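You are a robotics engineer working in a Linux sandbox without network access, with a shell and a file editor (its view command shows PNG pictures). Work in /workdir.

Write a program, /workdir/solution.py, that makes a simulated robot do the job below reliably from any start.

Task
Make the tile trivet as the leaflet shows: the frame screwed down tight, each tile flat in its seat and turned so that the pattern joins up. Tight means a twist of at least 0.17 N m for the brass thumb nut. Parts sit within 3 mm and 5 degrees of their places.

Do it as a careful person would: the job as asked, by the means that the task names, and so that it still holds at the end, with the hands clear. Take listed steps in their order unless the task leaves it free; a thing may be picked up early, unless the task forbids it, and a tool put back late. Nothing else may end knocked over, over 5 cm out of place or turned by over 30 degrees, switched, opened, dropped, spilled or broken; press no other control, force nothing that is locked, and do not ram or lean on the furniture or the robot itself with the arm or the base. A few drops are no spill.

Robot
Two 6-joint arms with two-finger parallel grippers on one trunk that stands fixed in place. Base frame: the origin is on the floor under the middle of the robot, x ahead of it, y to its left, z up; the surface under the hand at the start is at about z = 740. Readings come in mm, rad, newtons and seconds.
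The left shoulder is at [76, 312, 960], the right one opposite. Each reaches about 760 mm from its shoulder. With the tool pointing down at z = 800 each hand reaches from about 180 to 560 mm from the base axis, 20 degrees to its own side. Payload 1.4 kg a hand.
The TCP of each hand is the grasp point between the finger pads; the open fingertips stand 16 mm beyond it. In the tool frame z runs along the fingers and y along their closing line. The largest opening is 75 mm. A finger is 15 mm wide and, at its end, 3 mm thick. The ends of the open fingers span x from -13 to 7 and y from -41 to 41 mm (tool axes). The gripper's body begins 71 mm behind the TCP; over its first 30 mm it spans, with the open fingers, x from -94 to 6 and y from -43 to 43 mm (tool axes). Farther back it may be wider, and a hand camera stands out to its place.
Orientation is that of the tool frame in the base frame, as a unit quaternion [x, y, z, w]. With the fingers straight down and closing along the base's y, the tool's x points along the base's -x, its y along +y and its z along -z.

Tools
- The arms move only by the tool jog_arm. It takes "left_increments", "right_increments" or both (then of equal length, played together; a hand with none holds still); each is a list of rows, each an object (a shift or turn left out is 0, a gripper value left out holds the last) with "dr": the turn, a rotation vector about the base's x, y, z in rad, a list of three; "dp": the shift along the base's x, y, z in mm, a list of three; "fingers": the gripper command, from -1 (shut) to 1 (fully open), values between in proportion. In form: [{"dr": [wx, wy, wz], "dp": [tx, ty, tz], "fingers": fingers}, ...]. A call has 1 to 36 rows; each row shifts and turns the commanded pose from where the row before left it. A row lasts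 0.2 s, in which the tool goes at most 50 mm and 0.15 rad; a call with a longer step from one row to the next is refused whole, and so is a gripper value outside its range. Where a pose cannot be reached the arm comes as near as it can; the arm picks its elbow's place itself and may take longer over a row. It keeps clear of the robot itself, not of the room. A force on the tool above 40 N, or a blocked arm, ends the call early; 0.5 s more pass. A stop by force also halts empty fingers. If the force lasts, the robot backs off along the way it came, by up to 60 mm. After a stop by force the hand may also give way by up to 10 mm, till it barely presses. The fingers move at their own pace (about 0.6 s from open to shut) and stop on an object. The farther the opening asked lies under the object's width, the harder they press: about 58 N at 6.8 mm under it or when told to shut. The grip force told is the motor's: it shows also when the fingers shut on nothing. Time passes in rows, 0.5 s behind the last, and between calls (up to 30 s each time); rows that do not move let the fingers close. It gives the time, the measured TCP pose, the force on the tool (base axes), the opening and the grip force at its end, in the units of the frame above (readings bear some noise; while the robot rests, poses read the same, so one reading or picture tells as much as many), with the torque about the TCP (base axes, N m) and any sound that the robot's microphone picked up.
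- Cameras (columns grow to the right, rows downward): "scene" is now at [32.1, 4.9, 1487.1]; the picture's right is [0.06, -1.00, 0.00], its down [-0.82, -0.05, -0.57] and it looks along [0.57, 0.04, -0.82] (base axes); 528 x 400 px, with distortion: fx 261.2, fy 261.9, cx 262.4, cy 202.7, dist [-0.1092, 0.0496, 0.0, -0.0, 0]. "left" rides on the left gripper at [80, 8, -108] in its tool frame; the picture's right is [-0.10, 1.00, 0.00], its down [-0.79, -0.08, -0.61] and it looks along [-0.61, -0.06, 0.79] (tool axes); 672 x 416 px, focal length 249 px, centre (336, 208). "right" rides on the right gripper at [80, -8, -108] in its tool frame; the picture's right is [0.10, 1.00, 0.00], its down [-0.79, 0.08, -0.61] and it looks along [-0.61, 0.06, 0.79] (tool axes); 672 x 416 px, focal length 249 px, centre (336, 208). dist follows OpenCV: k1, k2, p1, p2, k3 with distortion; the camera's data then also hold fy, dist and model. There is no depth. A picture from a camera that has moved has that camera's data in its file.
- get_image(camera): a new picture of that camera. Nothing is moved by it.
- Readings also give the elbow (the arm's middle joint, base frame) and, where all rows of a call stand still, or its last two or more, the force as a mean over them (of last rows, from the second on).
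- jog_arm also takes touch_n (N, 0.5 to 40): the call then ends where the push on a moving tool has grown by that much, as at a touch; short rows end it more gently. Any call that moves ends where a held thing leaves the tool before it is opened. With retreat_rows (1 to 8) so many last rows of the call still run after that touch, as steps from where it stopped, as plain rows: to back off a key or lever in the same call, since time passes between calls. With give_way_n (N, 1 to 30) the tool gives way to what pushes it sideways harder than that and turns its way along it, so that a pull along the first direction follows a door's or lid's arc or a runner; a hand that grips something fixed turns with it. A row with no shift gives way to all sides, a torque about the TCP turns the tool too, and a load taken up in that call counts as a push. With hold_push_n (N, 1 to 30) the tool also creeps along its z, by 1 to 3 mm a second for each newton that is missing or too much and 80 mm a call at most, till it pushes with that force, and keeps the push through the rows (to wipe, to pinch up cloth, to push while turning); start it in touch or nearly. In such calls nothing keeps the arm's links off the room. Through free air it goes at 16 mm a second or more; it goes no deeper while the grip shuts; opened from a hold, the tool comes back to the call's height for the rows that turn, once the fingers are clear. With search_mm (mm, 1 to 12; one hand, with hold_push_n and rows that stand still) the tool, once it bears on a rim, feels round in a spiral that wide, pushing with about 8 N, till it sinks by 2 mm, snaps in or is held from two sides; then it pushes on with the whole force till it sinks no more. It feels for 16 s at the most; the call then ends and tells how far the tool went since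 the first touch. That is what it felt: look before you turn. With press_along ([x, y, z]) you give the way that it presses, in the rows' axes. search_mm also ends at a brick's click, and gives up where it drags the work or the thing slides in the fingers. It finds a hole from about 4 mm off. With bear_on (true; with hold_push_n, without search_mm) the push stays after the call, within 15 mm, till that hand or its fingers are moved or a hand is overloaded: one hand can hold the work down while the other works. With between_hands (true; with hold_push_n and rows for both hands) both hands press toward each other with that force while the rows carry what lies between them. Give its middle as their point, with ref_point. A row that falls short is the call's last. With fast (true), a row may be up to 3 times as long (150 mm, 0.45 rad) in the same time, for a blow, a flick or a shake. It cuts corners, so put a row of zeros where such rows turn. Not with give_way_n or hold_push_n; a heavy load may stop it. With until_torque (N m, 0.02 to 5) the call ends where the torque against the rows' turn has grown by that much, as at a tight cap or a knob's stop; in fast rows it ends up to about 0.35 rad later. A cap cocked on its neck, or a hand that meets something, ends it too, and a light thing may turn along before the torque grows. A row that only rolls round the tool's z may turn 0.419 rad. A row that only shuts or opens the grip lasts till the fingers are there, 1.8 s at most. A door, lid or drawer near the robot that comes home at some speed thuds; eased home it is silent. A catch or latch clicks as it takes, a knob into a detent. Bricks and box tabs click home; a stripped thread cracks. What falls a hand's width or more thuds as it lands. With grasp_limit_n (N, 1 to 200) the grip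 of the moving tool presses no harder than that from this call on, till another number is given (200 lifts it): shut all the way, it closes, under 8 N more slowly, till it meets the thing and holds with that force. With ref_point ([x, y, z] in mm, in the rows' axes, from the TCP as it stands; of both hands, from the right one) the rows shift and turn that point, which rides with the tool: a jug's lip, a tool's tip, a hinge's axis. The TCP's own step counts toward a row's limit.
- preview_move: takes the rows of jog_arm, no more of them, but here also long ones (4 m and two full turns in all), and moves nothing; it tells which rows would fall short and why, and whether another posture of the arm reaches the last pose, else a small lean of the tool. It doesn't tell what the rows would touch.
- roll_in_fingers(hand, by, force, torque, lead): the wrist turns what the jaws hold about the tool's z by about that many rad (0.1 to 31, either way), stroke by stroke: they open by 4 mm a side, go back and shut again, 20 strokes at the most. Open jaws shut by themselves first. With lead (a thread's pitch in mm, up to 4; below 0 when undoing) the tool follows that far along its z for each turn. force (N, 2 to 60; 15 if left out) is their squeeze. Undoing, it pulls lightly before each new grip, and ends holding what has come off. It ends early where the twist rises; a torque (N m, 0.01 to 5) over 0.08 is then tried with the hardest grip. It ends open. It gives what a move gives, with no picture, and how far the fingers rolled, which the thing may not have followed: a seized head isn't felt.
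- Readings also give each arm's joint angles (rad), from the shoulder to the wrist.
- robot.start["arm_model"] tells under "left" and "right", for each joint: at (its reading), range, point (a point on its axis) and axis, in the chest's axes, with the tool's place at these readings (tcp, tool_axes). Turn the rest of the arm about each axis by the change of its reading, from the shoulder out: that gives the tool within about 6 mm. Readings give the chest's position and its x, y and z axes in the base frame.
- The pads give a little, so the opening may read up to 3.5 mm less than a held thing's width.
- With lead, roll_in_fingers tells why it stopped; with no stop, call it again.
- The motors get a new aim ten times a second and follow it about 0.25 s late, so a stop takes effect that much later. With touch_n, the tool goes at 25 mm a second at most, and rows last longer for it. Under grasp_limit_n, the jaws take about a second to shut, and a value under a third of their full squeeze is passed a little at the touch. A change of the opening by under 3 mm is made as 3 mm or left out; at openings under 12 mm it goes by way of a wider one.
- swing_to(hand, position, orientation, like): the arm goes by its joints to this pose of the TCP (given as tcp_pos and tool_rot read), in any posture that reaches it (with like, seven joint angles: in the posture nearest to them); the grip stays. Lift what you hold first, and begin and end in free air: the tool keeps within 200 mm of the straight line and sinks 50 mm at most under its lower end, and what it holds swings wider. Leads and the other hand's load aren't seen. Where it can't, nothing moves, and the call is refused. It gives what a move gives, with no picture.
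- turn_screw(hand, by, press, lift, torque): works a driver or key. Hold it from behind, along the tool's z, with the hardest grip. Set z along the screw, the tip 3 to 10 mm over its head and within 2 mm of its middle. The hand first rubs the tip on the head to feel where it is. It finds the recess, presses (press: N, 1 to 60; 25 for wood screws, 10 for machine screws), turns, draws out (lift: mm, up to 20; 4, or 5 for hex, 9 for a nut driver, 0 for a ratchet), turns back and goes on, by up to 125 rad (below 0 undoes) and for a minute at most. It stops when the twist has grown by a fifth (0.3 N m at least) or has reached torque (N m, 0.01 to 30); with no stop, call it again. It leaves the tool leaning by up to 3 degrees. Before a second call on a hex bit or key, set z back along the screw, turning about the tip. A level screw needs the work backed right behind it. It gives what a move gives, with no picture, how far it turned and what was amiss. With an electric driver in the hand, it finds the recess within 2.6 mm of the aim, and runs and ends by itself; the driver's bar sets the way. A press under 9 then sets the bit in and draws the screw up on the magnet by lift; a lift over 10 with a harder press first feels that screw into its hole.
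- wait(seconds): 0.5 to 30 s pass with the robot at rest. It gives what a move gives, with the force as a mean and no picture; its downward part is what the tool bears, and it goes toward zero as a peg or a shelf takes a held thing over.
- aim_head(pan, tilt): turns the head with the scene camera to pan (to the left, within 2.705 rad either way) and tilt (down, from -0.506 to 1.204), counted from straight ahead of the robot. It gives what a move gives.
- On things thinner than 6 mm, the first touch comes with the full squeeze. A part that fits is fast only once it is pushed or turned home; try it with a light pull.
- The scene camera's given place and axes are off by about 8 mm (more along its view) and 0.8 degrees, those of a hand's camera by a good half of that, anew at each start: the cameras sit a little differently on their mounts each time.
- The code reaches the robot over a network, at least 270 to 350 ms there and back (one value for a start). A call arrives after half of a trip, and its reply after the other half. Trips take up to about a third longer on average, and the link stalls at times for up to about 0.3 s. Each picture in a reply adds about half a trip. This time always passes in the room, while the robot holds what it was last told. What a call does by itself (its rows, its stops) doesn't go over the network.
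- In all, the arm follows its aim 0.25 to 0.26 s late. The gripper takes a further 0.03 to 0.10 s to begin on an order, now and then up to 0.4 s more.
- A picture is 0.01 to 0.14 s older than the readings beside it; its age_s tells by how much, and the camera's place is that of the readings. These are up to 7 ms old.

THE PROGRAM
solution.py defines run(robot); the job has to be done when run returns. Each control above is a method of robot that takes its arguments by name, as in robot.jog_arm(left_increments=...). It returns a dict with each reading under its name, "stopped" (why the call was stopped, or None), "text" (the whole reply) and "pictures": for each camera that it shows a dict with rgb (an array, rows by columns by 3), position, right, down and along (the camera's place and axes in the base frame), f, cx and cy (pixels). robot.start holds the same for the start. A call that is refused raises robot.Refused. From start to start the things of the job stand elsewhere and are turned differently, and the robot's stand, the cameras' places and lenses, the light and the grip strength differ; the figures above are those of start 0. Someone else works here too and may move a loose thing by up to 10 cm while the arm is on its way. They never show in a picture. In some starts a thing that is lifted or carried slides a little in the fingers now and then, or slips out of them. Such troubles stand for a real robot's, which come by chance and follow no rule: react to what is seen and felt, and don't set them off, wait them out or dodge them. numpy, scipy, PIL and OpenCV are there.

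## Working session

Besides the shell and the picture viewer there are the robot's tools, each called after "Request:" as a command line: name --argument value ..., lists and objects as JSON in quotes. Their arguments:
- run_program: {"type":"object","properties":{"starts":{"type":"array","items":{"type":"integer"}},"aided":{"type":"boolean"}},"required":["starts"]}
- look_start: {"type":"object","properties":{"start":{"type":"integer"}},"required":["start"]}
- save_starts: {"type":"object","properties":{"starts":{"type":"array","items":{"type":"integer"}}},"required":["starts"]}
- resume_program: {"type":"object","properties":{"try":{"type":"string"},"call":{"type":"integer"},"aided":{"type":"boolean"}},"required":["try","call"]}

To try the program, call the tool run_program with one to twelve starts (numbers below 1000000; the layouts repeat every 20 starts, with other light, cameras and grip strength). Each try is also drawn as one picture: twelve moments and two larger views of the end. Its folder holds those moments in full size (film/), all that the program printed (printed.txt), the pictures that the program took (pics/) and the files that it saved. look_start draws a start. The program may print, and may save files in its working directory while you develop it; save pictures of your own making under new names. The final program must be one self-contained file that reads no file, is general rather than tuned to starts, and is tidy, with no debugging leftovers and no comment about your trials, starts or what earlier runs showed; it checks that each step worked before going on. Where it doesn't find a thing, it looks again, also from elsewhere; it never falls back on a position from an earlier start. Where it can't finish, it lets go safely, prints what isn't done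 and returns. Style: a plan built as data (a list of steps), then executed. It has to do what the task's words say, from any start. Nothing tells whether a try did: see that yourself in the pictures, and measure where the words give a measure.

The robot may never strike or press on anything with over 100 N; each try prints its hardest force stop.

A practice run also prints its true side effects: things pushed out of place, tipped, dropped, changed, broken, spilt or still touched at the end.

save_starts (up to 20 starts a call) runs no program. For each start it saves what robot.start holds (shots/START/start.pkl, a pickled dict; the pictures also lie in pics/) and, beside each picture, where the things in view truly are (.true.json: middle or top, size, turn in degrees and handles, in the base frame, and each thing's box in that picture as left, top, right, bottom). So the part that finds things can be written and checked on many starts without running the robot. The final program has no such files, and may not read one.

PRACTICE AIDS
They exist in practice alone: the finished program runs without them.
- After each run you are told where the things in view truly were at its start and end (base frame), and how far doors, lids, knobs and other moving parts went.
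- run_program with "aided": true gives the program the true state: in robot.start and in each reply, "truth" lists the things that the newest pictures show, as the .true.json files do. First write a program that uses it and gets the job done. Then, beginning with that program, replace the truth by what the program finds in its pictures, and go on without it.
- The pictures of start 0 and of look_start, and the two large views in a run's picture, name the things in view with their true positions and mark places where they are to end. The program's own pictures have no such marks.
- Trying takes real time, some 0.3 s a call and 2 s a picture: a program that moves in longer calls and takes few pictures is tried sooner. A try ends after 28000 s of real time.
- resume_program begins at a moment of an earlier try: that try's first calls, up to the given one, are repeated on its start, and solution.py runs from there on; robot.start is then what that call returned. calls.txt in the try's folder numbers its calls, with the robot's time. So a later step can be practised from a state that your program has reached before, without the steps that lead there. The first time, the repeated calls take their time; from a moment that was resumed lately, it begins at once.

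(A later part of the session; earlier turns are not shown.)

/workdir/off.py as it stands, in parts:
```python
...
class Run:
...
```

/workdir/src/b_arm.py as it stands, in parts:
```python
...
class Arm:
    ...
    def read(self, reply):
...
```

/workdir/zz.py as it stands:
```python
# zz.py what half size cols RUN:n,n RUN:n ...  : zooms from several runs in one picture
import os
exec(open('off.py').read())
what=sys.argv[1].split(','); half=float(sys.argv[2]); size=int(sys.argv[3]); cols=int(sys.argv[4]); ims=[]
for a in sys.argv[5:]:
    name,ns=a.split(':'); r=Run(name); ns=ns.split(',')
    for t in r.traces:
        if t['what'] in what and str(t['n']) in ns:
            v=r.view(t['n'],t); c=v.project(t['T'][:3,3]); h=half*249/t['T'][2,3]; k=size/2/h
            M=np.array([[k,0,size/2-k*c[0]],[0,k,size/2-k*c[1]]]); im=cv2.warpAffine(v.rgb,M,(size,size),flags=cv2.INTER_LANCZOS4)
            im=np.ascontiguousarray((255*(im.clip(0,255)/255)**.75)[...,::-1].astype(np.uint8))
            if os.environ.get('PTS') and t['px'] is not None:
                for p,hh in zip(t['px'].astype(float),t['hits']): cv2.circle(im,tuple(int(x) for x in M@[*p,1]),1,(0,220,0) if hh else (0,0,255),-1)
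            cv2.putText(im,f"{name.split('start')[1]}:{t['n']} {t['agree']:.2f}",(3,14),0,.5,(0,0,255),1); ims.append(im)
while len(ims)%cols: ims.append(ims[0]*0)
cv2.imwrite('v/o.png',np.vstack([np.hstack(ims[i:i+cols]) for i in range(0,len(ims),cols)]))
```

View /workdir/v/o.png

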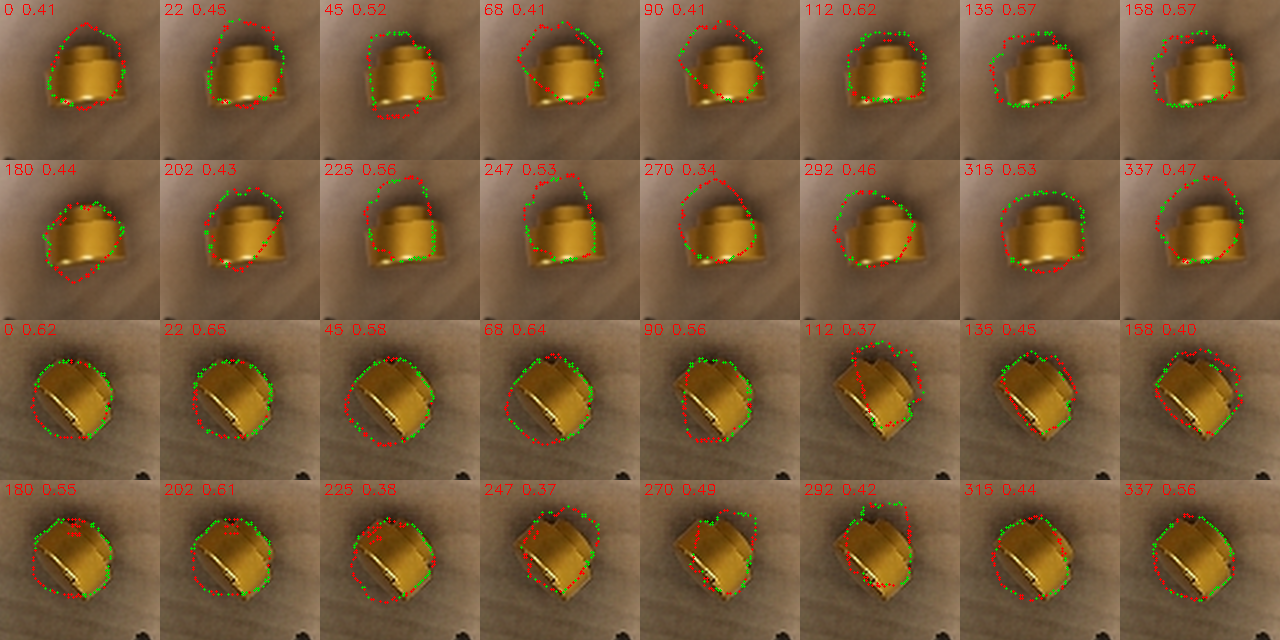

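```bash
cd /workdir && awk '$1>=745 && $1<=1260' runs/033_start71/log.txt | grep -v -E "found (middle|edge|corner)|felt|turned|seated|STOPPED stopped in row .* torque|   miss|  at \[|then|board moved" | awk '!($1>870 && $1<1010)' | cut -c1-175 | head -150
```

```text
 750  1465   tip off [-2.5 -1.2 -1.1 | 2.2 0.9 0.2]
 756  1475 CHECKPOINT 756 tighten the far right nut
 756  1475 TAKE thumb nut right lean24 side0 az-15 tip[-2.8  0.  -2.5] final cost3.2
 758  1483   odd 1.11 1.44 82
 758  1483   with right lean-37 side0 az3 tip[-6.3  0.   1.6] rough to [346.8 -60. ] cost7.1 [390.3 -419.8 751.4 | 2.8 -81.7 2.4] 
 760  1492   tip off [-5.6 -1.1 4.4 | -0.3 0.8 -6.6]
 762  1495   tip off [-1.1 -1.4 19.1 | 0.5 -1.1 -4.2]
 764  1498 TROUBLE put on the near left nut : the thumb nut has been moved 
 772  1514   found thumb nut 0.72 [ 387.1 -409.3  748. ] 0 
 772  1514   found thumb nut 0.6 [ 526.3 -496.   748. ] 0 
 772  1514 TAKE thumb nut right lean24 side0 az-90 tip[-2.8  0.  -2.5] final cost3.3
 774  1529   odd 0.66 1.15 83
 774  1529   with right lean127 side0 az-97 tip[6.3 0.  1.6] rough to [346.8  60. ] cost9.2 [529.0 -509.4 749.4 | 60.0 -66.5 64.8] 
 776  1538   tip off [0.7 -1.5 -2.6 | -0.0 1.8 -0.4]
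 778  1541   tip off [-1.4 -1.4 -3.0 | 0.3 0.4 1.8]
 780  1543   tip off [1.4 0.7 0.1 | -1.8 -1.3 -2.2]
 782  1546   tip off [1.4 0.5 -0.0 | -1.6 0.2 -0.8]
 783  1548   closed 22.4 59.7
 785  1551   held anew 0.88 None [0.5 -0.1 -0.3 | -0.0 0.1 -0.0]
 785  1551   hold off [-0.4 -0.1 0.2 | -0.6 1.7 -0.5] 22.4
 792  1569 TAKE thumb nut left lean48 side0 az45 tip[ 0.   0.  -2.5] final cost5.2
 795  1583   odd 1.0 1.01 83
 795  1583   with left lean48 side0 az44 tip[ 0.   0.  -2.5] final cost5.2 [341.5 57.7 744.5 | -31.5 77.9 36.2] 
 797  1587   tip off [0.6 3.0 -0.6 | 0.3 -0.4 1.4]
 799  1589   tip off [-1.0 0.3 18.1 | -0.5 -0.6 1.0]
 801  1592   tip off [1.9 -0.7 15.0 | -0.4 1.2 -0.2]
 803  1595   tip off [2.0 -0.8 13.5 | -0.5 -0.3 0.0]
 805  1598   tip off [2.4 -1.1 12.7 | -0.3 -0.4 0.9]
 806  1601 TROUBLE put on the near left nut : the fingers do not get to the thumb nut 
 814  1616   found thumb nut 0.72 [ 387.1 -409.3  748. ] 0 
 814  1616   found thumb nut 0.56 [346.8  56.5 748. ] 0 
 814  1616 TAKE thumb nut left lean12 side0 az-45 tip[-4.4  0.  -2.5] final cost3.0
 816  1632   odd 0.05 1.17 82
 816  1632 TAKE thumb nut left lean48 side0 az43 tip[ 0.   0.  -2.5] final cost6.2
 818  1640   odd 1.02 1.02 83
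 818  1640   with left lean48 side0 az44 tip[ 0.   0.  -2.5] final cost6.2 [342.4 59.0 744.9 | -31.5 78.0 35.7] 
 820  1644   tip off [-0.4 0.1 0.7 | -0.1 0.0 -1.2]
 822  1648   tip off [-0.2 -0.7 14.3 | -0.4 0.0 -0.5]
 824  1650   tip off [-0.1 -0.8 14.3 | -0.4 -0.0 -0.3]
 826  1653   tip off [-0.0 -0.8 14.4 | -0.1 -0.1 -0.6]
 828  1656   tip off [0.2 -0.9 14.6 | -0.2 -0.3 0.1]
 829  1659 TROUBLE put on the near left nut : the fingers do not get to the thumb nut 
 837  1674   found thumb nut 0.72 [ 387.1 -409.3  748. ] 0 
 837  1674   found thumb nut 0.55 [346.8  56.5 748. ] 0 
 837  1674 TAKE thumb nut right lean24 side0 az-15 tip[-2.8  0.  -2.5] final cost3.2
 839  1689   odd 1.1 1.41 81
 839  1689   with right lean-37 side0 az2 tip[-6.3  0.   1.6] rough to [309.8 -60. ] cost8.1 [390.9 -418.8 751.4 | 1.5 -81.4 1.3] 
 841  1698   tip off [-5.2 -0.1 3.8 | 0.2 1.6 -2.7]
 843  1700   tip off [-0.4 -0.9 16.0 | -0.9 0.0 -8.8]
 845  1703   tip off [-0.2 -1.1 1.4 | 1.5 -1.2 0.9]
 847  1706   tip off [0.7 -1.3 -0.1 | -0.5 0.0 -5.8]
 850  1709   tip off [0.3 1.2 0.7 | -0.3 -1.6 3.4]
 852  1713   closed 22.1 59.1
 854  1716   held anew 0.55 None [-0.9 -0.8 -1.7 | -0.0 0.0 -0.0]
 854  1716   weak held 0.55 47
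 854  1716   hold off [-1.1 -0.8 -1.8 | 0.6 0.7 -0.1] 22.1
 857  1726   held free 1.0 0.93 [-1.7 1.4 2.8 | 0.0 -0.0 0.0]
 861  1734 TAKE thumb nut left lean12 side0 az-60 tip[-4.4  0.  -2.5] final cost3.0
 864  1750   with left lean12 side0 az-60 tip[-4.4  0.  -2.5] final cost3.0 [313.3 -57.3 748.6 | 0.0 0.0 104.7] 
 866  1754   tip off [0.2 -0.4 -1.7 | 0.5 0.2 0.1]
 868  1757   tip off [-0.5 0.1 -1.5 | 0.3 0.1 0.0]
 870  1758   tip off [-0.0 -0.3 0.2 | 0.2 -0.1 -0.0]
1010  2137   tip off [-1.2 -0.3 -2.0 | 2.0 1.7 0.8]
1012  2139   tip off [2.4 -2.5 1.2 | 0.2 -0.4 -0.4]
1015  2143   tip off [-1.2 -0.2 1.4 | 0.1 -0.8 -0.4]
1018  2147   tip off [-0.4 -1.0 1.3 | 0.9 0.0 -1.4]
1021  2150   tip off [-0.4 -0.9 1.1 | 0.1 0.6 -0.2]
1023  2154   closed 22.4 59.1
1025  2156   held anew 0.89 None [-0.1 -0.1 0.3 | 0.0 0.1 0.0]
1025  2156   hold off [-0.8 -0.1 1.6 | 0.4 -0.3 -0.4] 22.4
1031  2169 TAKE thumb nut left lean48 side0 az45 tip[ 0.   0.  -2.5] final cost7.2
1034  2182   odd 1.0 1.01 83
1034  2182   with left lean48 side0 az43 tip[ 0.   0.  -2.5] final cost7.2 [343.3 58.5 744.2 | -30.5 78.3 35.3] 
1036  2186   tip off [-0.6 1.7 -1.0 | 0.8 0.0 1.0]
1037  2188 STOPPED stopped in row 3 (left hand): the force on the tool passed its limit at 40 N (the readings are from after the stop); the commanded pose is now the measured 
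1037  2188 TROUBLE put on the near right nut : the left arm was stopped in row 3 (left hand): the force on the tool passed its limit at 40 N (the readings are from after the s
1045  2204   found thumb nut 0.6 [348.8  58.6 748. ] 0 
1045  2204 TAKE thumb nut right lean12 side0 az45 tip[-4.4  0.  -2.5] final cost3.0
1047  2221   odd 1.03 1.32 83
1047  2221 TAKE thumb nut left lean48 side0 az45 tip[ 0.   0.  -2.5] final cost8.2
1050  2236   odd 1.01 1.02 83
1050  2236   with left lean48 side0 az43 tip[ 0.   0.  -2.5] final cost8.2 [343.4 58.8 744.8 | -31.0 78.3 35.6] 
1052  2240   tip off [-0.9 2.6 -1.1 | 0.5 0.8 0.0]
1054  2241   tip off [0.2 -0.2 17.8 | -0.7 0.8 -0.1]
1056  2244   tip off [-0.7 0.1 14.9 | -0.0 0.1 0.3]
1058  2247   tip off [5.5 -2.3 12.7 | -0.6 -0.3 0.8]
1060  2250   tip off [5.5 -2.1 13.2 | -0.7 -0.2 0.7]
1061  2253 TROUBLE put on the near right nut : the fingers do not get to the thumb nut 
1069  2268   found thumb nut 0.6 [348.8  58.6 748. ] 0 
1069  2268 TAKE thumb nut right lean12 side0 az45 tip[-4.4  0.  -2.5] final cost3.0
1071  2286   odd 0.98 1.34 83
1071  2286   with right lean100 side0 az44 tip[ 5.2  0.  -1.2] rough to [346.8  60. ] cost9.2 [350.0 60.2 749.2 | -29.7 80.0 38.1] 
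1073  2295   tip off [0.2 -0.3 -2.0 | 1.9 2.3 0.3]
1075  2298   tip off [1.3 -1.9 -0.2 | 0.1 -0.4 0.6]
1076  2300   closed 22.4 58.7
1078  2303   held anew 0.89 None [-0.3 0.0 0.1 | -0.0 0.1 0.0]
1078  2303   hold off [-0.5 0.0 0.1 | 0.1 0.5 0.6] 22.4
1084  2316 TAKE thumb nut left lean48 side0 az45 tip[ 0.   0.  -2.5] final cost9.2
1087  2334   odd 1.03 1.04 83
1087  2334   with left lean48 side0 az44 tip[ 0.   0.  -2.5] final cost9.2 [342.1 59.2 745.1 | -31.2 77.8 36.0] 
1089  2338   tip off [-2.8 4.5 -1.3 | 0.9 0.5 0.3]
1091  2340   tip off [-0.7 1.2 16.1 | -0.4 0.1 -0.3]
1093  2343   tip off [0.1 0.8 13.6 | -0.6 -0.0 0.4]
1095  2346   tip off [3.2 -0.5 13.0 | -0.3 -0.1 0.1]
1097  2349   tip off [3.3 -0.5 13.1 | -0.3 -0.1 0.1]
1098  2352 TROUBLE put on the near right nut : the fingers do not get to the thumb nut 
1106  2367   found thumb nut 0.55 [346.8  58.6 748. ] 0 
1106  2367 TAKE thumb nut right lean12 side0 az45 tip[-4.4  0.  -2.5] final cost3.0
1108  2384   odd 0.98 1.37 83
1108  2384   with right lean100 side0 az45 tip[ 5.2  0.  -1.2] rough to [346.8  60. ] cost9.2 [348.0 61.2 749.0 | -32.4 78.4 36.6] 
1110  2393   tip off [1.8 -0.5 -1.3 | 0.3 -0.3 0.4]
1112  2396   tip off [0.1 -1.0 0.3 | 0.6 -0.4 0.4]
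1113  2398   closed 22.4 58.7
1115  2401   held anew 0.93 None [0.2 0.0 0.1 | -0.0 0.1 0.0]
1115  2401   hold off [-0.5 0.0 0.6 | 0.2 0.8 0.4] 22.4
1121  2414 TAKE thumb nut right lean100 side0 az45 tip[ 5.2  0.  -1.2] rough to [346.8  60. ] cost9.2
1123  2422   with right lean100 side0 az44 tip[ 5.2  0.  -1.2] rough to [346.8  60. ] cost9.2 [346.4 59.3 750.4 | -31.8 79.2 35.7] 
1125  2425   tip off [-1.6 -0.1 -2.5 | -0.6 1.1 -1.3]
1127  2428   tip off [-1.3 -1.0 1.0 | 0.4 -0.6 1.0]
1130  2432   tip off [-1.6 -1.1 1.2 | 0.7 -0.5 -0.3]
1133  2435   tip off [-1.0 -0.6 0.7 | 0.3 -0.2 -0.5]
1134  2438   closed 22.4 58.8
1136  2440   held anew 0.88 None [-0.2 -0.2 0.5 | -0.0 0.1 -0.0]
1136  2440   hold off [-1.1 -0.2 1.5 | -0.1 0.5 -0.7] 22.4
1142  2453 TAKE thumb nut right lean100 side0 az45 tip[ 5.2  0.  -1.2] rough to [346.8  60. ] cost9.2
1144  2461   with right lean100 side0 az46 tip[ 5.2  0.  -1.2] rough to [346.8  60. ] cost9.2 [346.5 58.3 748.9 | -33.3 78.7 37.1] 
1146  2464   tip off [2.0 1.7 -0.9 | -0.3 -0.2 1.0]
1148  2467   tip off [-0.7 -0.6 -0.2 | 0.1 -0.2 0.2]
1149  2470   closed 22.4 58.8
1151  2472   held anew 0.88 None [-0.0 -0.3 0.2 | -0.0 0.1 -0.0]
1151  2472   hold off [-1.1 -0.3 0.3 | -0.0 0.4 0.2] 22.4
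1157  2485 TAKE thumb nut right lean100 side0 az45 tip[ 5.2  0.  -1.2] rough to [346.8  60. ] cost9.2
1159  2493   with right lean100 side0 az45 tip[ 5.2  0.  -1.2] rough to [346.8  60. ] cost9.2 [346.0 58.4 749.2 | -33.0 78.9 36.7] 
1161  2496   tip off [1.1 1.8 -0.3 | -0.5 0.3 0.8]
1163  2499   tip off [-0.6 0.3 2.0 | 0.4 0.0 -2.1]
1166  2503   tip off [-0.0 -0.7 0.9 | 0.1 -0.4 -1.9]
1169  2507   tip off [-1.0 -0.8 1.3 | -0.0 -0.2 0.2]
1172  2510   tip off [-1.0 -0.8 1.3 | -0.2 -0.2 0.8]
1175  2515   closed 22.4 58.8
1177  2517   held anew 0.87 None [0.2 -0.0 0.0 | -0.0 0.1 -0.0]
1177  2517   hold off [-0.8 -0.0 1.7 | -0.1 0.1 0.1] 22.4
1183  2530 TAKE thumb nut right lean100 side0 az45 tip[ 5.2  0.  -1.2] rough to [346.8  60. ] cost9.2
1185  2538   with right lean100 side0 az45 tip[ 5.2  0.  -1.2] rough to [346.8  60. ] cost9.2 [346.4 58.5 749.5 | -32.6 78.9 36.6] 
1187  2541   tip off [0.9 1.0 0.5 | -0.1 -0.3 1.4]
1189  2544   tip off [-2.8 -1.9 -2.0 | -0.0 0.3 -1.7]
1192  2548   tip off [-0.5 -0.9 -1.4 | -0.5 -0.0 0.4]
1195  2552   tip off [0.1 0.2 -0.6 | 0.6 -0.8 -0.7]
1196  2554   closed 22.4 58.7
1198  2556   held anew 0.89 None [-0.1 0.1 0.3 | 0.0 0.1 0.0]
1198  2556   hold off [-0.1 0.1 -0.4 | -0.3 1.2 -0.6] 22.4
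```

```bash
cd /workdir && awk '$1>=1198 && $1<=1250' runs/033_start71/log.txt | grep -v -E "found (middle|edge|corner)|felt|turned|seated|STOPPED stopped in row .* torque|   miss|  at \[|then|board moved" | cut -c1-175 | head -20; cat > n2.py <<'EOF'
exec(open('off.py').read())
r=Run('033_start71')
for n in (800,802,804,1037,1055,1057):
    c=r.calls[n-1]; print(n,c[0],c[2]['text'][:900].replace('\n',' | '))
    print()
ims=[cv2.imread(r.F[n]) for n in (797,805,1036,1060)]
cv2.imwrite('v/o.png',np.vstack([np.hstack(ims[:2]),np.hstack(ims[2:])]))
EOF
python3 n2.py | cut -c1-900; cat src/b_arm.py | sed -n 1,140p
```

```text
1198  2556   held anew 0.89 None [-0.1 0.1 0.3 | 0.0 0.1 0.0]
1198  2556   hold off [-0.1 0.1 -0.4 | -0.3 1.2 -0.6] 22.4
1204  2569 TAKE thumb nut right lean100 side0 az45 tip[ 5.2  0.  -1.2] rough to [346.8  60. ] cost9.2
1206  2578   with right lean100 side0 az44 tip[ 5.2  0.  -1.2] rough to [346.8  60. ] cost9.2 [347.1 59.5 749.8 | -32.0 78.8 36.2] 
1208  2581   tip off [1.7 2.2 -1.1 | -0.1 -0.5 2.2]
1210  2583   tip off [0.2 1.0 15.8 | -0.4 0.2 0.1]
1212  2586   tip off [-0.6 0.2 -0.0 | 0.3 -0.5 -0.4]
1213  2589   closed 22.4 58.6
1215  2591   held anew 0.93 None [-0.0 -0.2 0.3 | -0.0 0.1 -0.0]
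1215  2591   hold off [-0.4 -0.2 0.4 | -0.2 0.7 -0.3] 22.4
1221  2604 TROUBLE put on the near right nut : no way was found to bring a thumb nut to its seat 
1229  2621   found thumb nut 0.5 [344.8  54.5 748. ] 0 
1229  2621 TAKE thumb nut right lean12 side0 az45 tip[-4.4  0.  -2.5] final cost3.0
1231  2638   odd 1.03 1.34 83
1231  2638 TAKE thumb nut left lean-37 side0 az-134 tip[-6.3  0.   1.6] rough to [346.8  60. ] cost9.0
1234  2660   with left lean-37 side0 az-133 tip[-6.3  0.   1.6] rough to [346.8  60. ] cost8.2 [339.0 53.6 749.7 | -33.8 76.9 38.6] 
1236  2663   tip off [0.7 4.5 2.0 | 0.2 -0.2 1.3]
1238  2665   tip off [-0.2 -0.4 17.3 | 1.0 -1.1 -1.9]
1240  2668   tip off [-0.8 1.4 -0.5 | 0.7 1.4 -11.0]
1243  2673   tip off [-0.7 1.3 0.6 | -0.5 -0.6 13.3]
800 jog_arm time_s: 1592.1 | left_tcp_pos: [350.6, 71.5, 768.4] | left_tool_rot: [-0.376, 0.879, -0.112, -0.27] | left_contact_force: [-1.4, 1.6, 7.8] | left_wrist_torque: [0.51, -0.71, 0.16] | left_opening: 37.3 | left_finger_force: 0.1 | left_joint angles: [0.342, 0.934, 0.0, 1.585, 0.897, 1.038, 1.075] | left_elbow: [279.1, 222.0, 1117.0] | right_tcp_pos: [247.7, -482.0, 1002.5] | right_tool_rot: [0.091, 0.981, -0.023, 0.171] | right_contact_force: [-0.6, 0.4, -1.5] | right_wrist_torque: [-0.03, -0.04, 0.02] | right_opening: 74.2 | right_finger_force: 0.1 | right_joint angles: [-0.794, -0.169, 0.0, 1.883, 1.134, 1.388, -0.581] | right_elbow: [43.0, -281.8, 1219.9] | left joints allow a turn about the tool's z of: [3.316, -0.873] | chest position: [-0.2, 0.0, 960.2] | chest axes: [[1.0, 0.0, 0.0001], [0.0, 1.0, 0.0], [-0.0001, 0.0, 1.0]] | head pan, tilt: [-0.052, 1.143]

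802 jog_arm time_s: 1595.0 | left_tcp_pos: [350.7, 70.7, 767.4] | left_tool_rot: [-0.374, 0.881, -0.118, -0.263] | left_contact_force: [0.9, 1.2, 8.6] | left_wrist_torque: [0.57, -0.85, 0.11] | left_opening: 37.6 | left_finger_force: 0.0 | left_joint angles: [0.344, 0.925, 0.0, 1.604, 0.869, 1.038, 1.077] | left_elbow: [276.9, 222.0, 1119.0] | right_tcp_pos: [247.8, -482.0, 1002.6] | right_tool_rot: [0.091, 0.981, -0.023, 0.171] | right_contact_force: [-0.6, -0.3, -1.2] | right_wrist_torque: [-0.01, -0.04, 0.02] | right_opening: 74.2 | right_finger_force: 0.1 | right_joint angles: [-0.794, -0.169, 0.0, 1.883, 1.134, 1.388, -0.581] | right_elbow: [43.0, -281.8, 1219.9] | left joints allow a turn about the tool's z of: [3.316, -0.873] | chest position: [-0.2, 0.0, 960.2] | chest axes: [[1.0, 0.0, 0.0002], [0.0, 1.0, 0.0], [-0.0002, 0.0, 1.0]] | head pan, tilt: [-0.052, 1.143]

804 jog_arm time_s: 1597.9 | left_tcp_pos: [350.3, 70.7, 767.5] | left_tool_rot: [-0.375, 0.881, -0.117, -0.264] | left_contact_force: [-1.4, 1.1, 7.4] | left_wrist_torque: [0.53, -0.77, 0.19] | left_opening: 37.6 | left_finger_force: 0.0 | left_joint angles: [0.344, 0.925, 0.0, 1.602, 0.871, 1.037, 1.077] | left_elbow: [276.9, 222.0, 1119.0] | right_tcp_pos: [247.8, -482.2, 1002.6] | right_tool_rot: [0.091, 0.981, -0.024, 0.171] | right_contact_force: [0.7, 0.9, -0.2] | right_wrist_torque: [-0.03, -0.07, 0.03] | right_opening: 74.2 | right_finger_force: 0.1 | right_joint angles: [-0.794, -0.169, 0.0, 1.883, 1.134, 1.388, -0.581] | right_elbow: [43.0, -281.8, 1219.9] | left joints allow a turn about the tool's z of: [3.316, -0.873] | chest position: [-0.2, 0.0, 960.2] | chest axes: [[1.0, 0.0, 0.0002], [0.0, 1.0, 0.0], [-0.0002, 0.0, 1.0]] | head pan, tilt: [-0.052, 1.143]

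1037 jog_arm time_s: 2188.5 | left_tcp_pos: [352.5, 74.0, 767.9] | left_tool_rot: [-0.377, 0.881, -0.111, -0.262] | left_contact_force: [2.4, -0.2, 0.9] | left_wrist_torque: [0.08, -0.05, -0.05] | left_opening: 38.0 | left_finger_force: 0.6 | left_joint angles: [0.339, 0.927, 0.0, 1.59, 0.888, 1.051, 1.075] | left_elbow: [278.0, 223.1, 1118.0] | right_tcp_pos: [246.7, -483.6, 1003.1] | right_tool_rot: [0.094, 0.981, -0.021, 0.169] | right_contact_force: [0.7, -0.1, 0.3] | right_wrist_torque: [0.02, 0.0, -0.02] | right_opening: 74.2 | right_finger_force: 0.0 | right_joint angles: [-0.803, -0.166, 0.0, 1.876, 1.14, 1.386, -0.585] | right_elbow: [43.9, -283.0, 1220.1] | left joints allow a turn about the tool's z of: [3.316, -0.873] | chest position: [-0.1, 0.0, 960.2] | chest axes: [[1.0, 0.0, 0.0], [0.0, 1.0, 0.0], [0.0, 0.0, 1.0]] | head pan, tilt: [-0.052, 1.143] | stops so far: 1, the 

1055 jog_arm time_s: 2244.5 | left_tcp_pos: [349.9, 73.4, 768.8] | left_tool_rot: [-0.38, 0.877, -0.116, -0.269] | left_contact_force: [-2.4, 1.3, 7.0] | left_wrist_torque: [0.47, -0.75, 0.17] | left_opening: 38.0 | left_finger_force: 0.0 | left_joint angles: [0.335, 0.923, 0.0, 1.606, 0.881, 1.031, 1.079] | left_elbow: [277.8, 224.0, 1119.2] | right_tcp_pos: [245.8, -483.0, 1003.7] | right_tool_rot: [0.093, 0.981, -0.022, 0.169] | right_contact_force: [0.7, 0.1, -0.7] | right_wrist_torque: [-0.02, -0.03, -0.04] | right_opening: 74.9 | right_finger_force: 0.0 | right_joint angles: [-0.803, -0.168, 0.0, 1.876, 1.145, 1.386, -0.588] | right_elbow: [43.0, -283.0, 1220.0] | left joints allow a turn about the tool's z of: [3.316, -0.873] | chest position: [-0.2, 0.0, 960.2] | chest axes: [[1.0, 0.0, 0.0002], [0.0, 1.0, 0.0], [-0.0002, 0.0, 1.0]] | head pan, tilt: [-0.052, 1.143] | stops so fa

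1057 jog_arm time_s: 2247.4 | left_tcp_pos: [356.1, 71.3, 767.8] | left_tool_rot: [-0.378, 0.879, -0.121, -0.265] | left_contact_force: [1.3, -0.4, 7.6] | left_wrist_torque: [0.62, -0.81, 0.12] | left_opening: 38.0 | left_finger_force: 0.0 | left_joint angles: [0.335, 0.937, 0.0, 1.578, 0.883, 1.031, 1.075] | left_elbow: [280.1, 223.1, 1115.9] | right_tcp_pos: [245.8, -483.1, 1003.8] | right_tool_rot: [0.093, 0.981, -0.022, 0.169] | right_contact_force: [-0.7, 0.5, -0.7] | right_wrist_torque: [-0.01, -0.01, -0.02] | right_opening: 74.9 | right_finger_force: 0.1 | right_joint angles: [-0.803, -0.168, 0.0, 1.874, 1.145, 1.386, -0.588] | right_elbow: [43.0, -283.0, 1220.0] | left joints allow a turn about the tool's z of: [3.316, -0.873] | chest position: [-0.2, 0.0, 960.2] | chest axes: [[1.0, 0.0, 0.0002], [0.0, 1.0, 0.0], [-0.0002, 0.0, 1.0]] | head pan, tilt: [-0.052, 1.143] | stops so 


# ---------------------------------------------------------------- arm geometry
# Joints: base yaw, shoulder, elbow, wrist pitch, wrist side, roll.

SIDE = {"left": 1.0, "right": -1.0}
UPPER_ARM, FOREARM, ELBOW_BEND = 264.0, float(np.hypot(245, 60)), float(np.arctan2(60, 245))
WRIST, HAND, TCP_OFFSET, SHOULDER_OFFSET = 74.05, 166.3, 44.0, 20.0
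JOINT_LOW = np.array([-2.5, -1.5, 0.40, -1.53, -1.53, -2.05])
JOINT_HIGH = np.array([2.5, 2.05, 3.05, 1.53, 1.53, 2.05])
FINGERS_DOWN = turn(y=np.pi)
TIP = np.array([6.0, 0.0, 16.0])  # the corner of the fingertips that is lowest when the hand leans outward
FULL_OPENING = 75.0
BULK = np.array([[83, 0, -112, 18], [-44, 0, -120, 58], [-44, 0, -166, 55], [-44, 0, -230, 55]]  # camera, body, wrist: x, y, z, radius
                + [[x, y, -79, 12] for x in range(-86, 0, 14) for y in (-35, 35)])  # the body's front edges
STAND = np.array([160.0, 440.0, 845.0])  # the robot's own stand: its front, its ends, its top
STAND_ROOM, FOOT_RADIUS = 22.0, 58.0


def base_of(name):
    return np.array([60.0, 300.0 * SIDE[name], 960.0])


def forward(name, q):
    fore, lean = q[1] + q[2] - ELBOW_BEND, np.pi - q[1] - q[2] - q[3]
    out = SHOULDER_OFFSET + UPPER_ARM * np.sin(q[1]) + FOREARM * np.sin(fore) + WRIST * np.sin(lean)
    up = UPPER_ARM * np.cos(q[1]) + FOREARM * np.cos(fore) - WRIST * np.cos(lean)
    R = (turn(z=q[0]) @ turn(y=-lean) @ turn(x=q[4]) @ FINGERS_DOWN @ turn(z=q[5]))[:3, :3]
    return pose(base_of(name) + [out * np.cos(q[0]), out * np.sin(q[0]), up] + R @ [TCP_OFFSET, 0, HAND], R)


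def inverse(name, T, least_elbow=ELBOW_BEND):
    """Joint angles for a tool pose; where that is too far away, the arm points at it with the elbow at its least."""
    wrist = T[:3, 3] - T[:3, :3] @ [TCP_OFFSET, 0, HAND] - base_of(name)
    yaw = np.arctan2(wrist[1], wrist[0])
    local = turn(z=-yaw) @ T
    side, lean = np.arcsin(np.clip(local[1, 2], -1, 1)), np.arctan2(local[0, 2], -local[2, 2])
    roll = yaw_of((turn(y=-lean) @ turn(x=side) @ FINGERS_DOWN).T @ pose(R=local[:3, :3]))
    out = np.hypot(wrist[0], wrist[1]) - SHOULDER_OFFSET - WRIST * np.sin(lean)
    up = wrist[2] + WRIST * np.cos(lean)
    bend = np.arccos(np.clip((out ** 2 + up ** 2 - UPPER_ARM ** 2 - FOREARM ** 2) / (2 * UPPER_ARM * FOREARM), -1, 1))
    bend = max(bend, least_elbow - ELBOW_BEND)
    shoulder = np.arctan2(out, up) - np.arctan2(FOREARM * np.sin(bend), UPPER_ARM + FOREARM * np.cos(bend))
    elbow = bend + ELBOW_BEND
    return np.array([yaw, shoulder, elbow, np.pi - lean - shoulder - elbow, side, roll])


def joint_margin(q):
    return float(min((q - JOINT_LOW).min(), (JOINT_HIGH - q).min()))


def room_from_stand(name, q):
    """How much farther than it must the hand stays from the robot's stand and the feet of its arms."""
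    points = apply(forward(name, q), BULK[:, :3])
    points[:, 1] = np.abs(points[:, 1])
    beyond, beside = points - STAND, points - base_of("left")
    beside[:, 2] = np.maximum(beside[:, 2] - 30, 0)
    to_stand = np.linalg.norm(np.maximum(beyond, 0), axis=1) + np.minimum(beyond.max(1), 0)
    return float((np.minimum(to_stand, np.linalg.norm(beside, axis=1) - FOOT_RADIUS) - BULK[:, 3]).min()) - STAND_ROOM


def jacobian(pose_of, q):
    T = pose_of(q)
    return np.column_stack([gap(pose_of(q + 1e-5 * axis), T) / 1e-5 for axis in np.eye(6)])


def hand_pose(tip, azimuth, lean):
    """The tool pose with the fingertips' corner at tip, the fingers leaning toward the azimuth."""
    return pose(tip) @ turn(z=azimuth) @ turn(y=-lean) @ FINGERS_DOWN @ pose(-TIP)


def fingertip_pose(point, azimuth, lean, roll):
    """Like hand_pose for the shut fingers, which reach farther when they are rolled by a quarter turn."""
    lowest = np.array([0.5 + 5.5 * np.cos(roll), -1.9 * np.sin(roll), TIP[2]])
    return hand_pose(point, azimuth, lean) @ pose(TIP) @ turn(z=roll) @ pose(-lowest)


def span(name, point):
    """How far a point is from an arm's base, seen from above."""
    return norm(np.asarray(point)[:2] - base_of(name)[:2])


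def bearing(name, point):
    d = np.asarray(point)[:2] - base_of(name)[:2]
    return np.arctan2(d[1], d[0])


def gravity_load(q):
    """The weight's moment on shoulder and elbow, as a share of that of the outstretched arm."""
    fore = np.sin(q[1] + q[2] - ELBOW_BEND)
    return np.array([0.55 * np.sin(q[1]) + 0.45 * np.sin(fore), fore])


# ---------------------------------------------------------------- moving a soft arm with friction

FRICTION = np.array([[7, 10, 14, 22, 19, 13], [7, 13, 19, 22, 19, 13]]) * 1e-3  # rad trailed, going up and down
LOAD_FRICTION = np.outer([28e-3, 36e-3], np.eye(6)[1])  # added at the shoulder under the full weight
RUNNING_FRICTION = np.array([3, 2, 2, 5, 6, 6]) * 1e-3  # added in long moves
BREAKAWAY = np.array([2.2, 1.45, 1.7, 1.6, 1.3, 1.45])  # the least pulse that moves a joint, over its friction
PULSE_GAIN = np.array([0.45, 0.7, 0.9, 0.5, 0.3, 0.38])  # how far it moves for what the pulse has beyond that
SCATTER = np.array([1.5, 3.5, 6.0, 2.5, 1.3, 1.3]) * 1e-3  # how exactly it makes a small step
LONGEST_PULSE = 0.016
STIFFNESS = np.array([80.0, 80.0, 80.0, 10.0, 10.0, 10.0]) * 1e3  # N mm / rad
SLIDING = 0.5  # the pull that it takes to slide a thing, over the press on it
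SHOULDER = np.eye(6)[1]
SUBSETS = [np.array(s) for s in itertools.product((False, True), repeat=6) if any(s)]


class Trouble(Exception):
    """A step did not work out; the plan may try it again."""


class Lost(Trouble):
    """A part is not where it was believed to be."""


class Stopped(Trouble):
    """A move ended early."""


class Arm:
    """One arm: its readings, its calibration, and moves that allow for the joints' friction."""

    def __init__(self, robot, name):
        self.robot, self.name = robot, name
        self.calibration = np.zeros(11)  # joint zeros, sag of shoulder and elbow, shift of the base
        self.boost = np.zeros((2, 6))  # what pulses have lacked lately, going up and down
        self.read(robot.start)
        self.command = self.q.copy()

    def read(self, reply):
        s = SIDE[self.name]
        a = np.array(reply[self.name + "_joint angles"])
        q = np.array([-s * a[0], a[1], a[3], a[4], s * (a[5] - np.pi / 2), -s * a[6]])
        told = pose(reply[self.name + "_tcp_pos"], Rotation.from_quat(reply[self.name + "_tool_rot"]).as_matrix())
        weight = 1 / np.array([0.1, 0.1, 0.1, 1e-3, 1e-3, 1e-3])
        J = jacobian(lambda j: forward(self.name, j), q) * weight[:, None]
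        self.q = q + np.linalg.solve(J.T @ J + np.eye(6) / 1e-3 ** 2, J.T @ (gap(told, forward(self.name, q)) * weight))
        self.opening = reply[self.name + "_opening"]
        self.reply = reply
```

View /workdir/v/o.png

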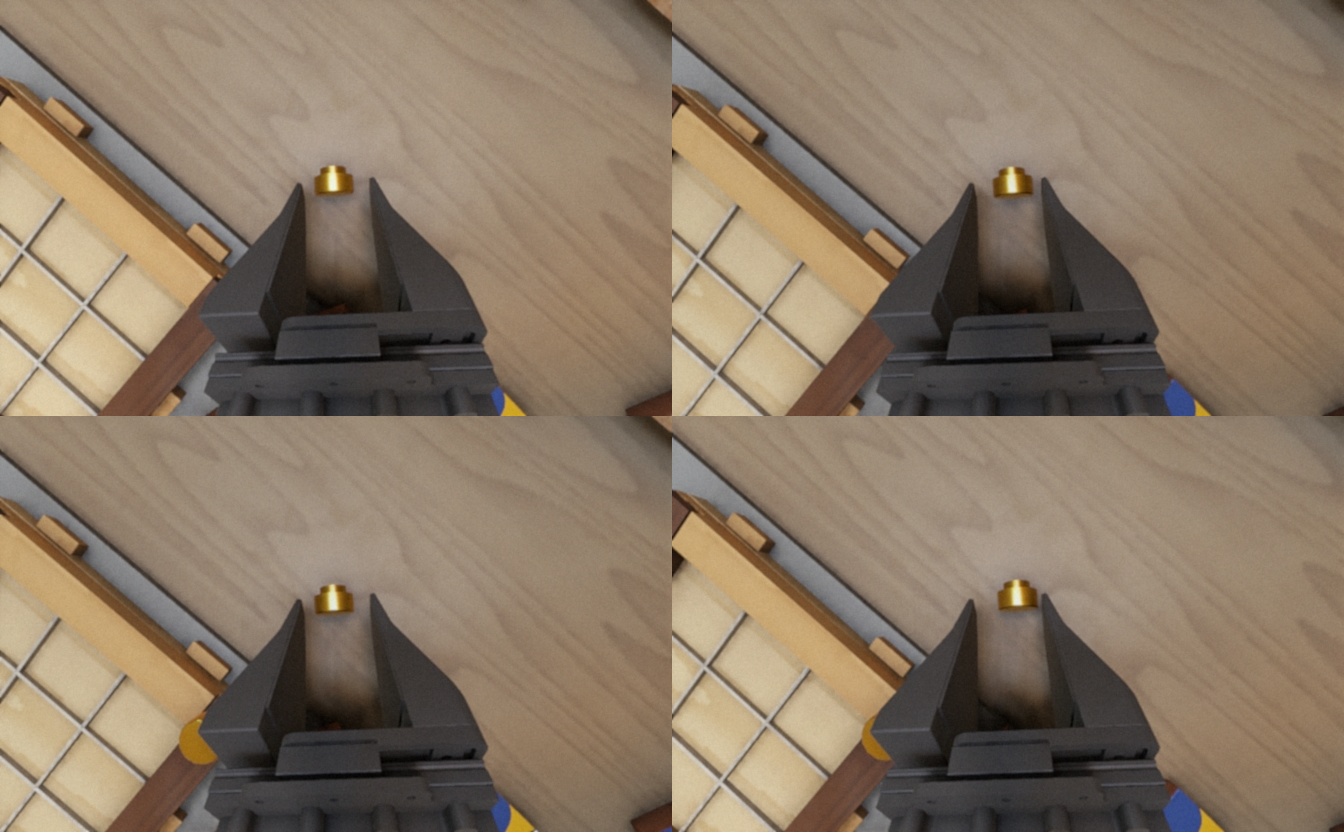

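```bash
cd /workdir && F='found (middle|edge|corner)|felt|turned|STOPPED stopped in row .* torque|   miss|then|board moved'; s(){ echo "== $1"; awk -v a=$2 -v b=$3 '$1>=a && $1<=b' runs/033_start$1/log.txt | grep -v -E "$F" | cut -c1-165; }; s 62 296 316; s 67 920 933; s 72 798 812; s 72 1045 1056; s 72 1565 1577; s 77 40 42; s 77 1316 1329; s 79 270 281; s 79 470 476; cat src/f_hand.py | sed -n 1,60p
```

```text
== 62
 296   616   at [-0.9 -0.9 0.4 | 1.2 0.2 -0.2] hold [-27.0 0.2 18.7] 0.88
 300   622   seated [-1.2 -0.8 -0.7 | -0.0 0.0 -0.3] height -0.7 0.77 
 300   622 CHECKPOINT 300 put on the right rail
 300   622 TAKE thumb nut left lean48 side0 az-45 tip[ 0.   0.  -2.5] final cost6.3
 304   647   odd 1.04 1.08 179
 304   647 TAKE thumb nut right lean12 side0 az-0 tip[-4.4  0.  -2.5] to [342.2   0. ] cost6.7
 308   665 TAKE thumb nut left lean48 side0 az-45 tip[ 0.   0.  -2.5] final cost6.9
 312   682   odd 1.05 1.04 0
 312   682 TAKE thumb nut right lean12 side0 az-0 tip[-4.4  0.  -2.5] to [342.2   0. ] cost6.7
 316   698 TROUBLE put on the far left nut : the thumb nut keeps being somewhere else 
== 67
 921  1931   with right lean48 side0 az-15 tip[ 0.   0.  -2.5] final cost5.1 [688.5 -418.1 755.0 | -0.0 -0.0 -0.0] 
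 923  1935   tip off [-2.8 2.9 -2.7 | 0.1 0.4 0.3]
 925  1937   tip off [-1.3 -0.3 15.8 | -0.6 0.0 -0.3]
 927  1940   tip off [-2.2 2.4 -1.4 | 0.1 0.3 0.3]
 930  1943   tip off [-1.7 0.4 -3.8 | -0.5 -0.0 0.1]
 933  1947 TROUBLE put on the near right nut : the thumb nut has been moved 
== 72
 802  1543   seated [-0.1 1.3 -0.9 | -0.0 0.0 -0.0] height -0.9 0.95 
 804  1546   weak seated 0.6 72
 804  1546   seated [-3.3 1.4 -1.7 | -0.0 0.2 -0.0] height -1.7 0.6 
 804  1546   tip off [-0.5 -0.8 -1.5 | -0.1 0.2 0.0]
 810  1555   weak seated 0.23 65
 810  1555   seated [-1.1 0.2 -1.6 | 0.0 0.1 -0.0] height -1.6 0.23 
 810  1555 TROUBLE tighten the far right nut : a thumb nut is not on its stud 
== 72
1047  2119   seated [0.2 -0.8 0.7 | 0.1 0.1 -0.0] height 0.7 0.87 
1047  2119   tip off [-0.2 -1.4 0.4 | -0.3 -0.1 -0.1]
1053  2130 CHECKPOINT 1053 tighten the near left nut
1053  2130   pressing 9.9 [('right', 40, [0.53, 1.15, 1.05, 0.28, -0.01, -1.45])]
1056  2148   odd 0.74 1.48 0
1056  2148   part again 1.0 0.0
1056  2148 TROUBLE put on the near right nut : the thumb nut is not where it was 
== 72
1565  3219   tip off [-0.5 -1.5 -1.7 | -0.0 0.1 -0.2]
1567  3222   tip off [-2.7 -1.8 -1.6 | -0.0 0.6 -0.1]
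1570  3226   tip off [-0.8 1.7 -1.7 | 1.5 -0.5 0.5]
1573  3229   tip off [0.5 0.9 0.1 | 8.0 -7.4 -2.1]
1576  3233   tip off [-3.8 -2.6 -1.6 | 4.0 -11.1 -3.9]
1577  3236 TROUBLE lay the near left tile : the fingers do not get to the corner tile 
== 77
  40    83   found light rail 0.7 [518.6 -81.8 760.5] 0 
  40    83   found light rail 0.65 [ 518.6 -192.5  760.5] 0 
  40    83   found dark rail 0.77 [ 521.6 -246.3  760.5] 0 
  40    83   found dark rail 0.75 [ 521.6 -135.6  760.5] 0 
  40    83   found thumb nut 0.7 [ 255.9 -322.7  748. ] 0 
  40    83   found thumb nut 0.65 [ 522.1 -367.1  748. ] 0 
  40    83   found thumb nut 0.65 [ 354.8 -234.   748. ] 0 
  40    83   found thumb nut 0.63 [ 622.3 -349.   756. ] 0 
  40    83   pressing 4.8 [('left', 40, [-0.38, 1.26, 0.86, 0.26, 0.01, -1.53])]
  42   106   part again 0.01 0.01
  42   106   weak part 0.01 286
  42   106 TROUBLE fetch what lies behind the base : the corner tile is not where it was 
== 77
1318  2754   tip off [-1.8 -1.1 7.9 | 0.5 -0.4 0.3]
1320  2757   tip off [-3.3 -1.6 -0.7 | 0.2 0.2 0.3]
1323  2761   tip off [-0.5 0.9 -1.5 | 0.1 -1.1 -0.0]
1326  2765   tip off [0.8 -1.1 -3.6 | -1.9 -2.9 -0.4]
1329  2770   closed 0.0 40.5
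1329  2770 TROUBLE lay the near right tile : the fingers missed the corner tile 
== 79
 272   476 TAKE thumb nut left lean33 side0 az-45 tip[-1.6  0.  -2.5] final cost3.7
 275   497   with left lean33 side0 az-45 tip[-1.6  0.  -2.5] final cost3.7 [334.7 -3.2 749.0 | -0.0 -0.0 45.3] 
 277   500   tip off [0.5 2.7 3.1 | -0.1 0.2 0.2]
 279   502   tip off [-0.1 0.1 13.0 | 0.2 0.6 0.0]
 281   506 TROUBLE put on the far left nut : the thumb nut has been moved 
== 79
 473   953 CHECKPOINT 473 tighten the far left nut
 473   953 TAKE thumb nut right lean40 side0 az0 tip[-0.7  0.  -2.5] final cost4.3
 476   966   odd 0.36 0.26 0
 476   966   part again 0.15 0.0
 476   966   odd 0.17 0.49 82
 476   966   weak part 0.15 100
 476   966 TROUBLE put on the far right nut : the thumb nut is not where it was 

# ---------------------------------------------------------------- a hand with its camera

SAFE_Z = 805.0  # clear of everything on the bench
PARKING = {"left": 400.0, "right": -490.0}  # y at which a hand waits, out of the scene camera's view
BODY_ROW = 270  # from this row on a hand's picture shows the gripper's body
COARSE, FINE = ((2, 6), (1, 5), (1, 3)), ((1, 4), (1, 3))


@functools.lru_cache(16)
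def hand_points(opening):
    """Points on the fingers' lower edges and balls for the rest of the hand, with their radii."""
    z = np.array([16, 13, 10, 6, 2, -4, -12.9])
    share = (16 - z) / 28.9
    near = np.c_[6 + 0 * z, 1.92 + 5.44 * share, z]
    far = np.c_[-5 - 26.5 * share, 1.92 + 1.1 * share, z]
    outer = np.r_[near, far, [[0.5, 1.92, 16], [6, 16, -35], [6, 26, -57], [-69, 10, -57]]]
    one = np.r_[outer, outer[:15] * [1, 0, 1]] + [0, opening / 2, 0]
    return np.r_[one, one * [1, -1, 1], BULK[:, :3]], np.r_[np.zeros(2 * len(one)), BULK[:, 3]]


@functools.cache
def surface_of(kind):
    """Points along a part's edges."""
    if kind is NUT:
        return np.r_[circle(0, 0, -8, 7.4), circle(0, 0, -3, 11), circle(0, 0, 8, 11)]
    along = np.linspace(-0.5, 0.5, kind.size[0] // 5)
    edges = [(t, s) for t in along for s in (-0.5, 0.5)] + [(s, t) for t in np.linspace(-0.5, 0.5, 10) for s in (-0.5, 0.5)]
    return np.array([(x, y, z) for x, y in edges for z in (-0.5, 0.5)]) * kind.size


def prior_in(frame, mm, degrees):
    """The information on a pose that is known so well along and about the axes of a frame."""
    weight = tolerance(frame, mm, degrees)
    return weight.T @ weight


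class Hand(Arm):
    """An arm that sees: it knows where its camera sits and where the part in its fingers is."""

    def __init__(self, robot, name):
        super().__init__(robot, name)
        self.mount = inv(forward(name, self.q)) @ make_view(robot.start["pictures"][name]).camera
        self.parking = PARKING[name]
        self.sightings = []  # (joints, fit of the base)
        self.board = None  # the base's pose as last seen from about here
        self.held, self.hold = None, None  # the part, and its pose in the tool's frame

    def picture(self):
        view = make_view(self.robot.get_image(camera=self.name)["pictures"][self.name])
        view.camera = self.tool @ self.mount
        view.clear[BODY_ROW:] = False
        return view

    def look(self):
        """A picture with the fingers masked out."""
        view = self.picture()
        fingers = np.zeros(view.clear.shape, np.uint8)
        for points in finger_points(self.opening):
            outline = cv2.convexHull(np.float32(view.project(apply(inv(self.mount), points))))
```

```bash
cd /workdir && PTS=1 python3 zz.py part,seated 50 260 5 033_start62:304,308,312,316 033_start67:927,930,933 033_start72:804,810,1056,1570,1573,1576 033_start77:1323,1326 033_start79:277,279,281 033_start71:762,764
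```

```text
(no output)
```

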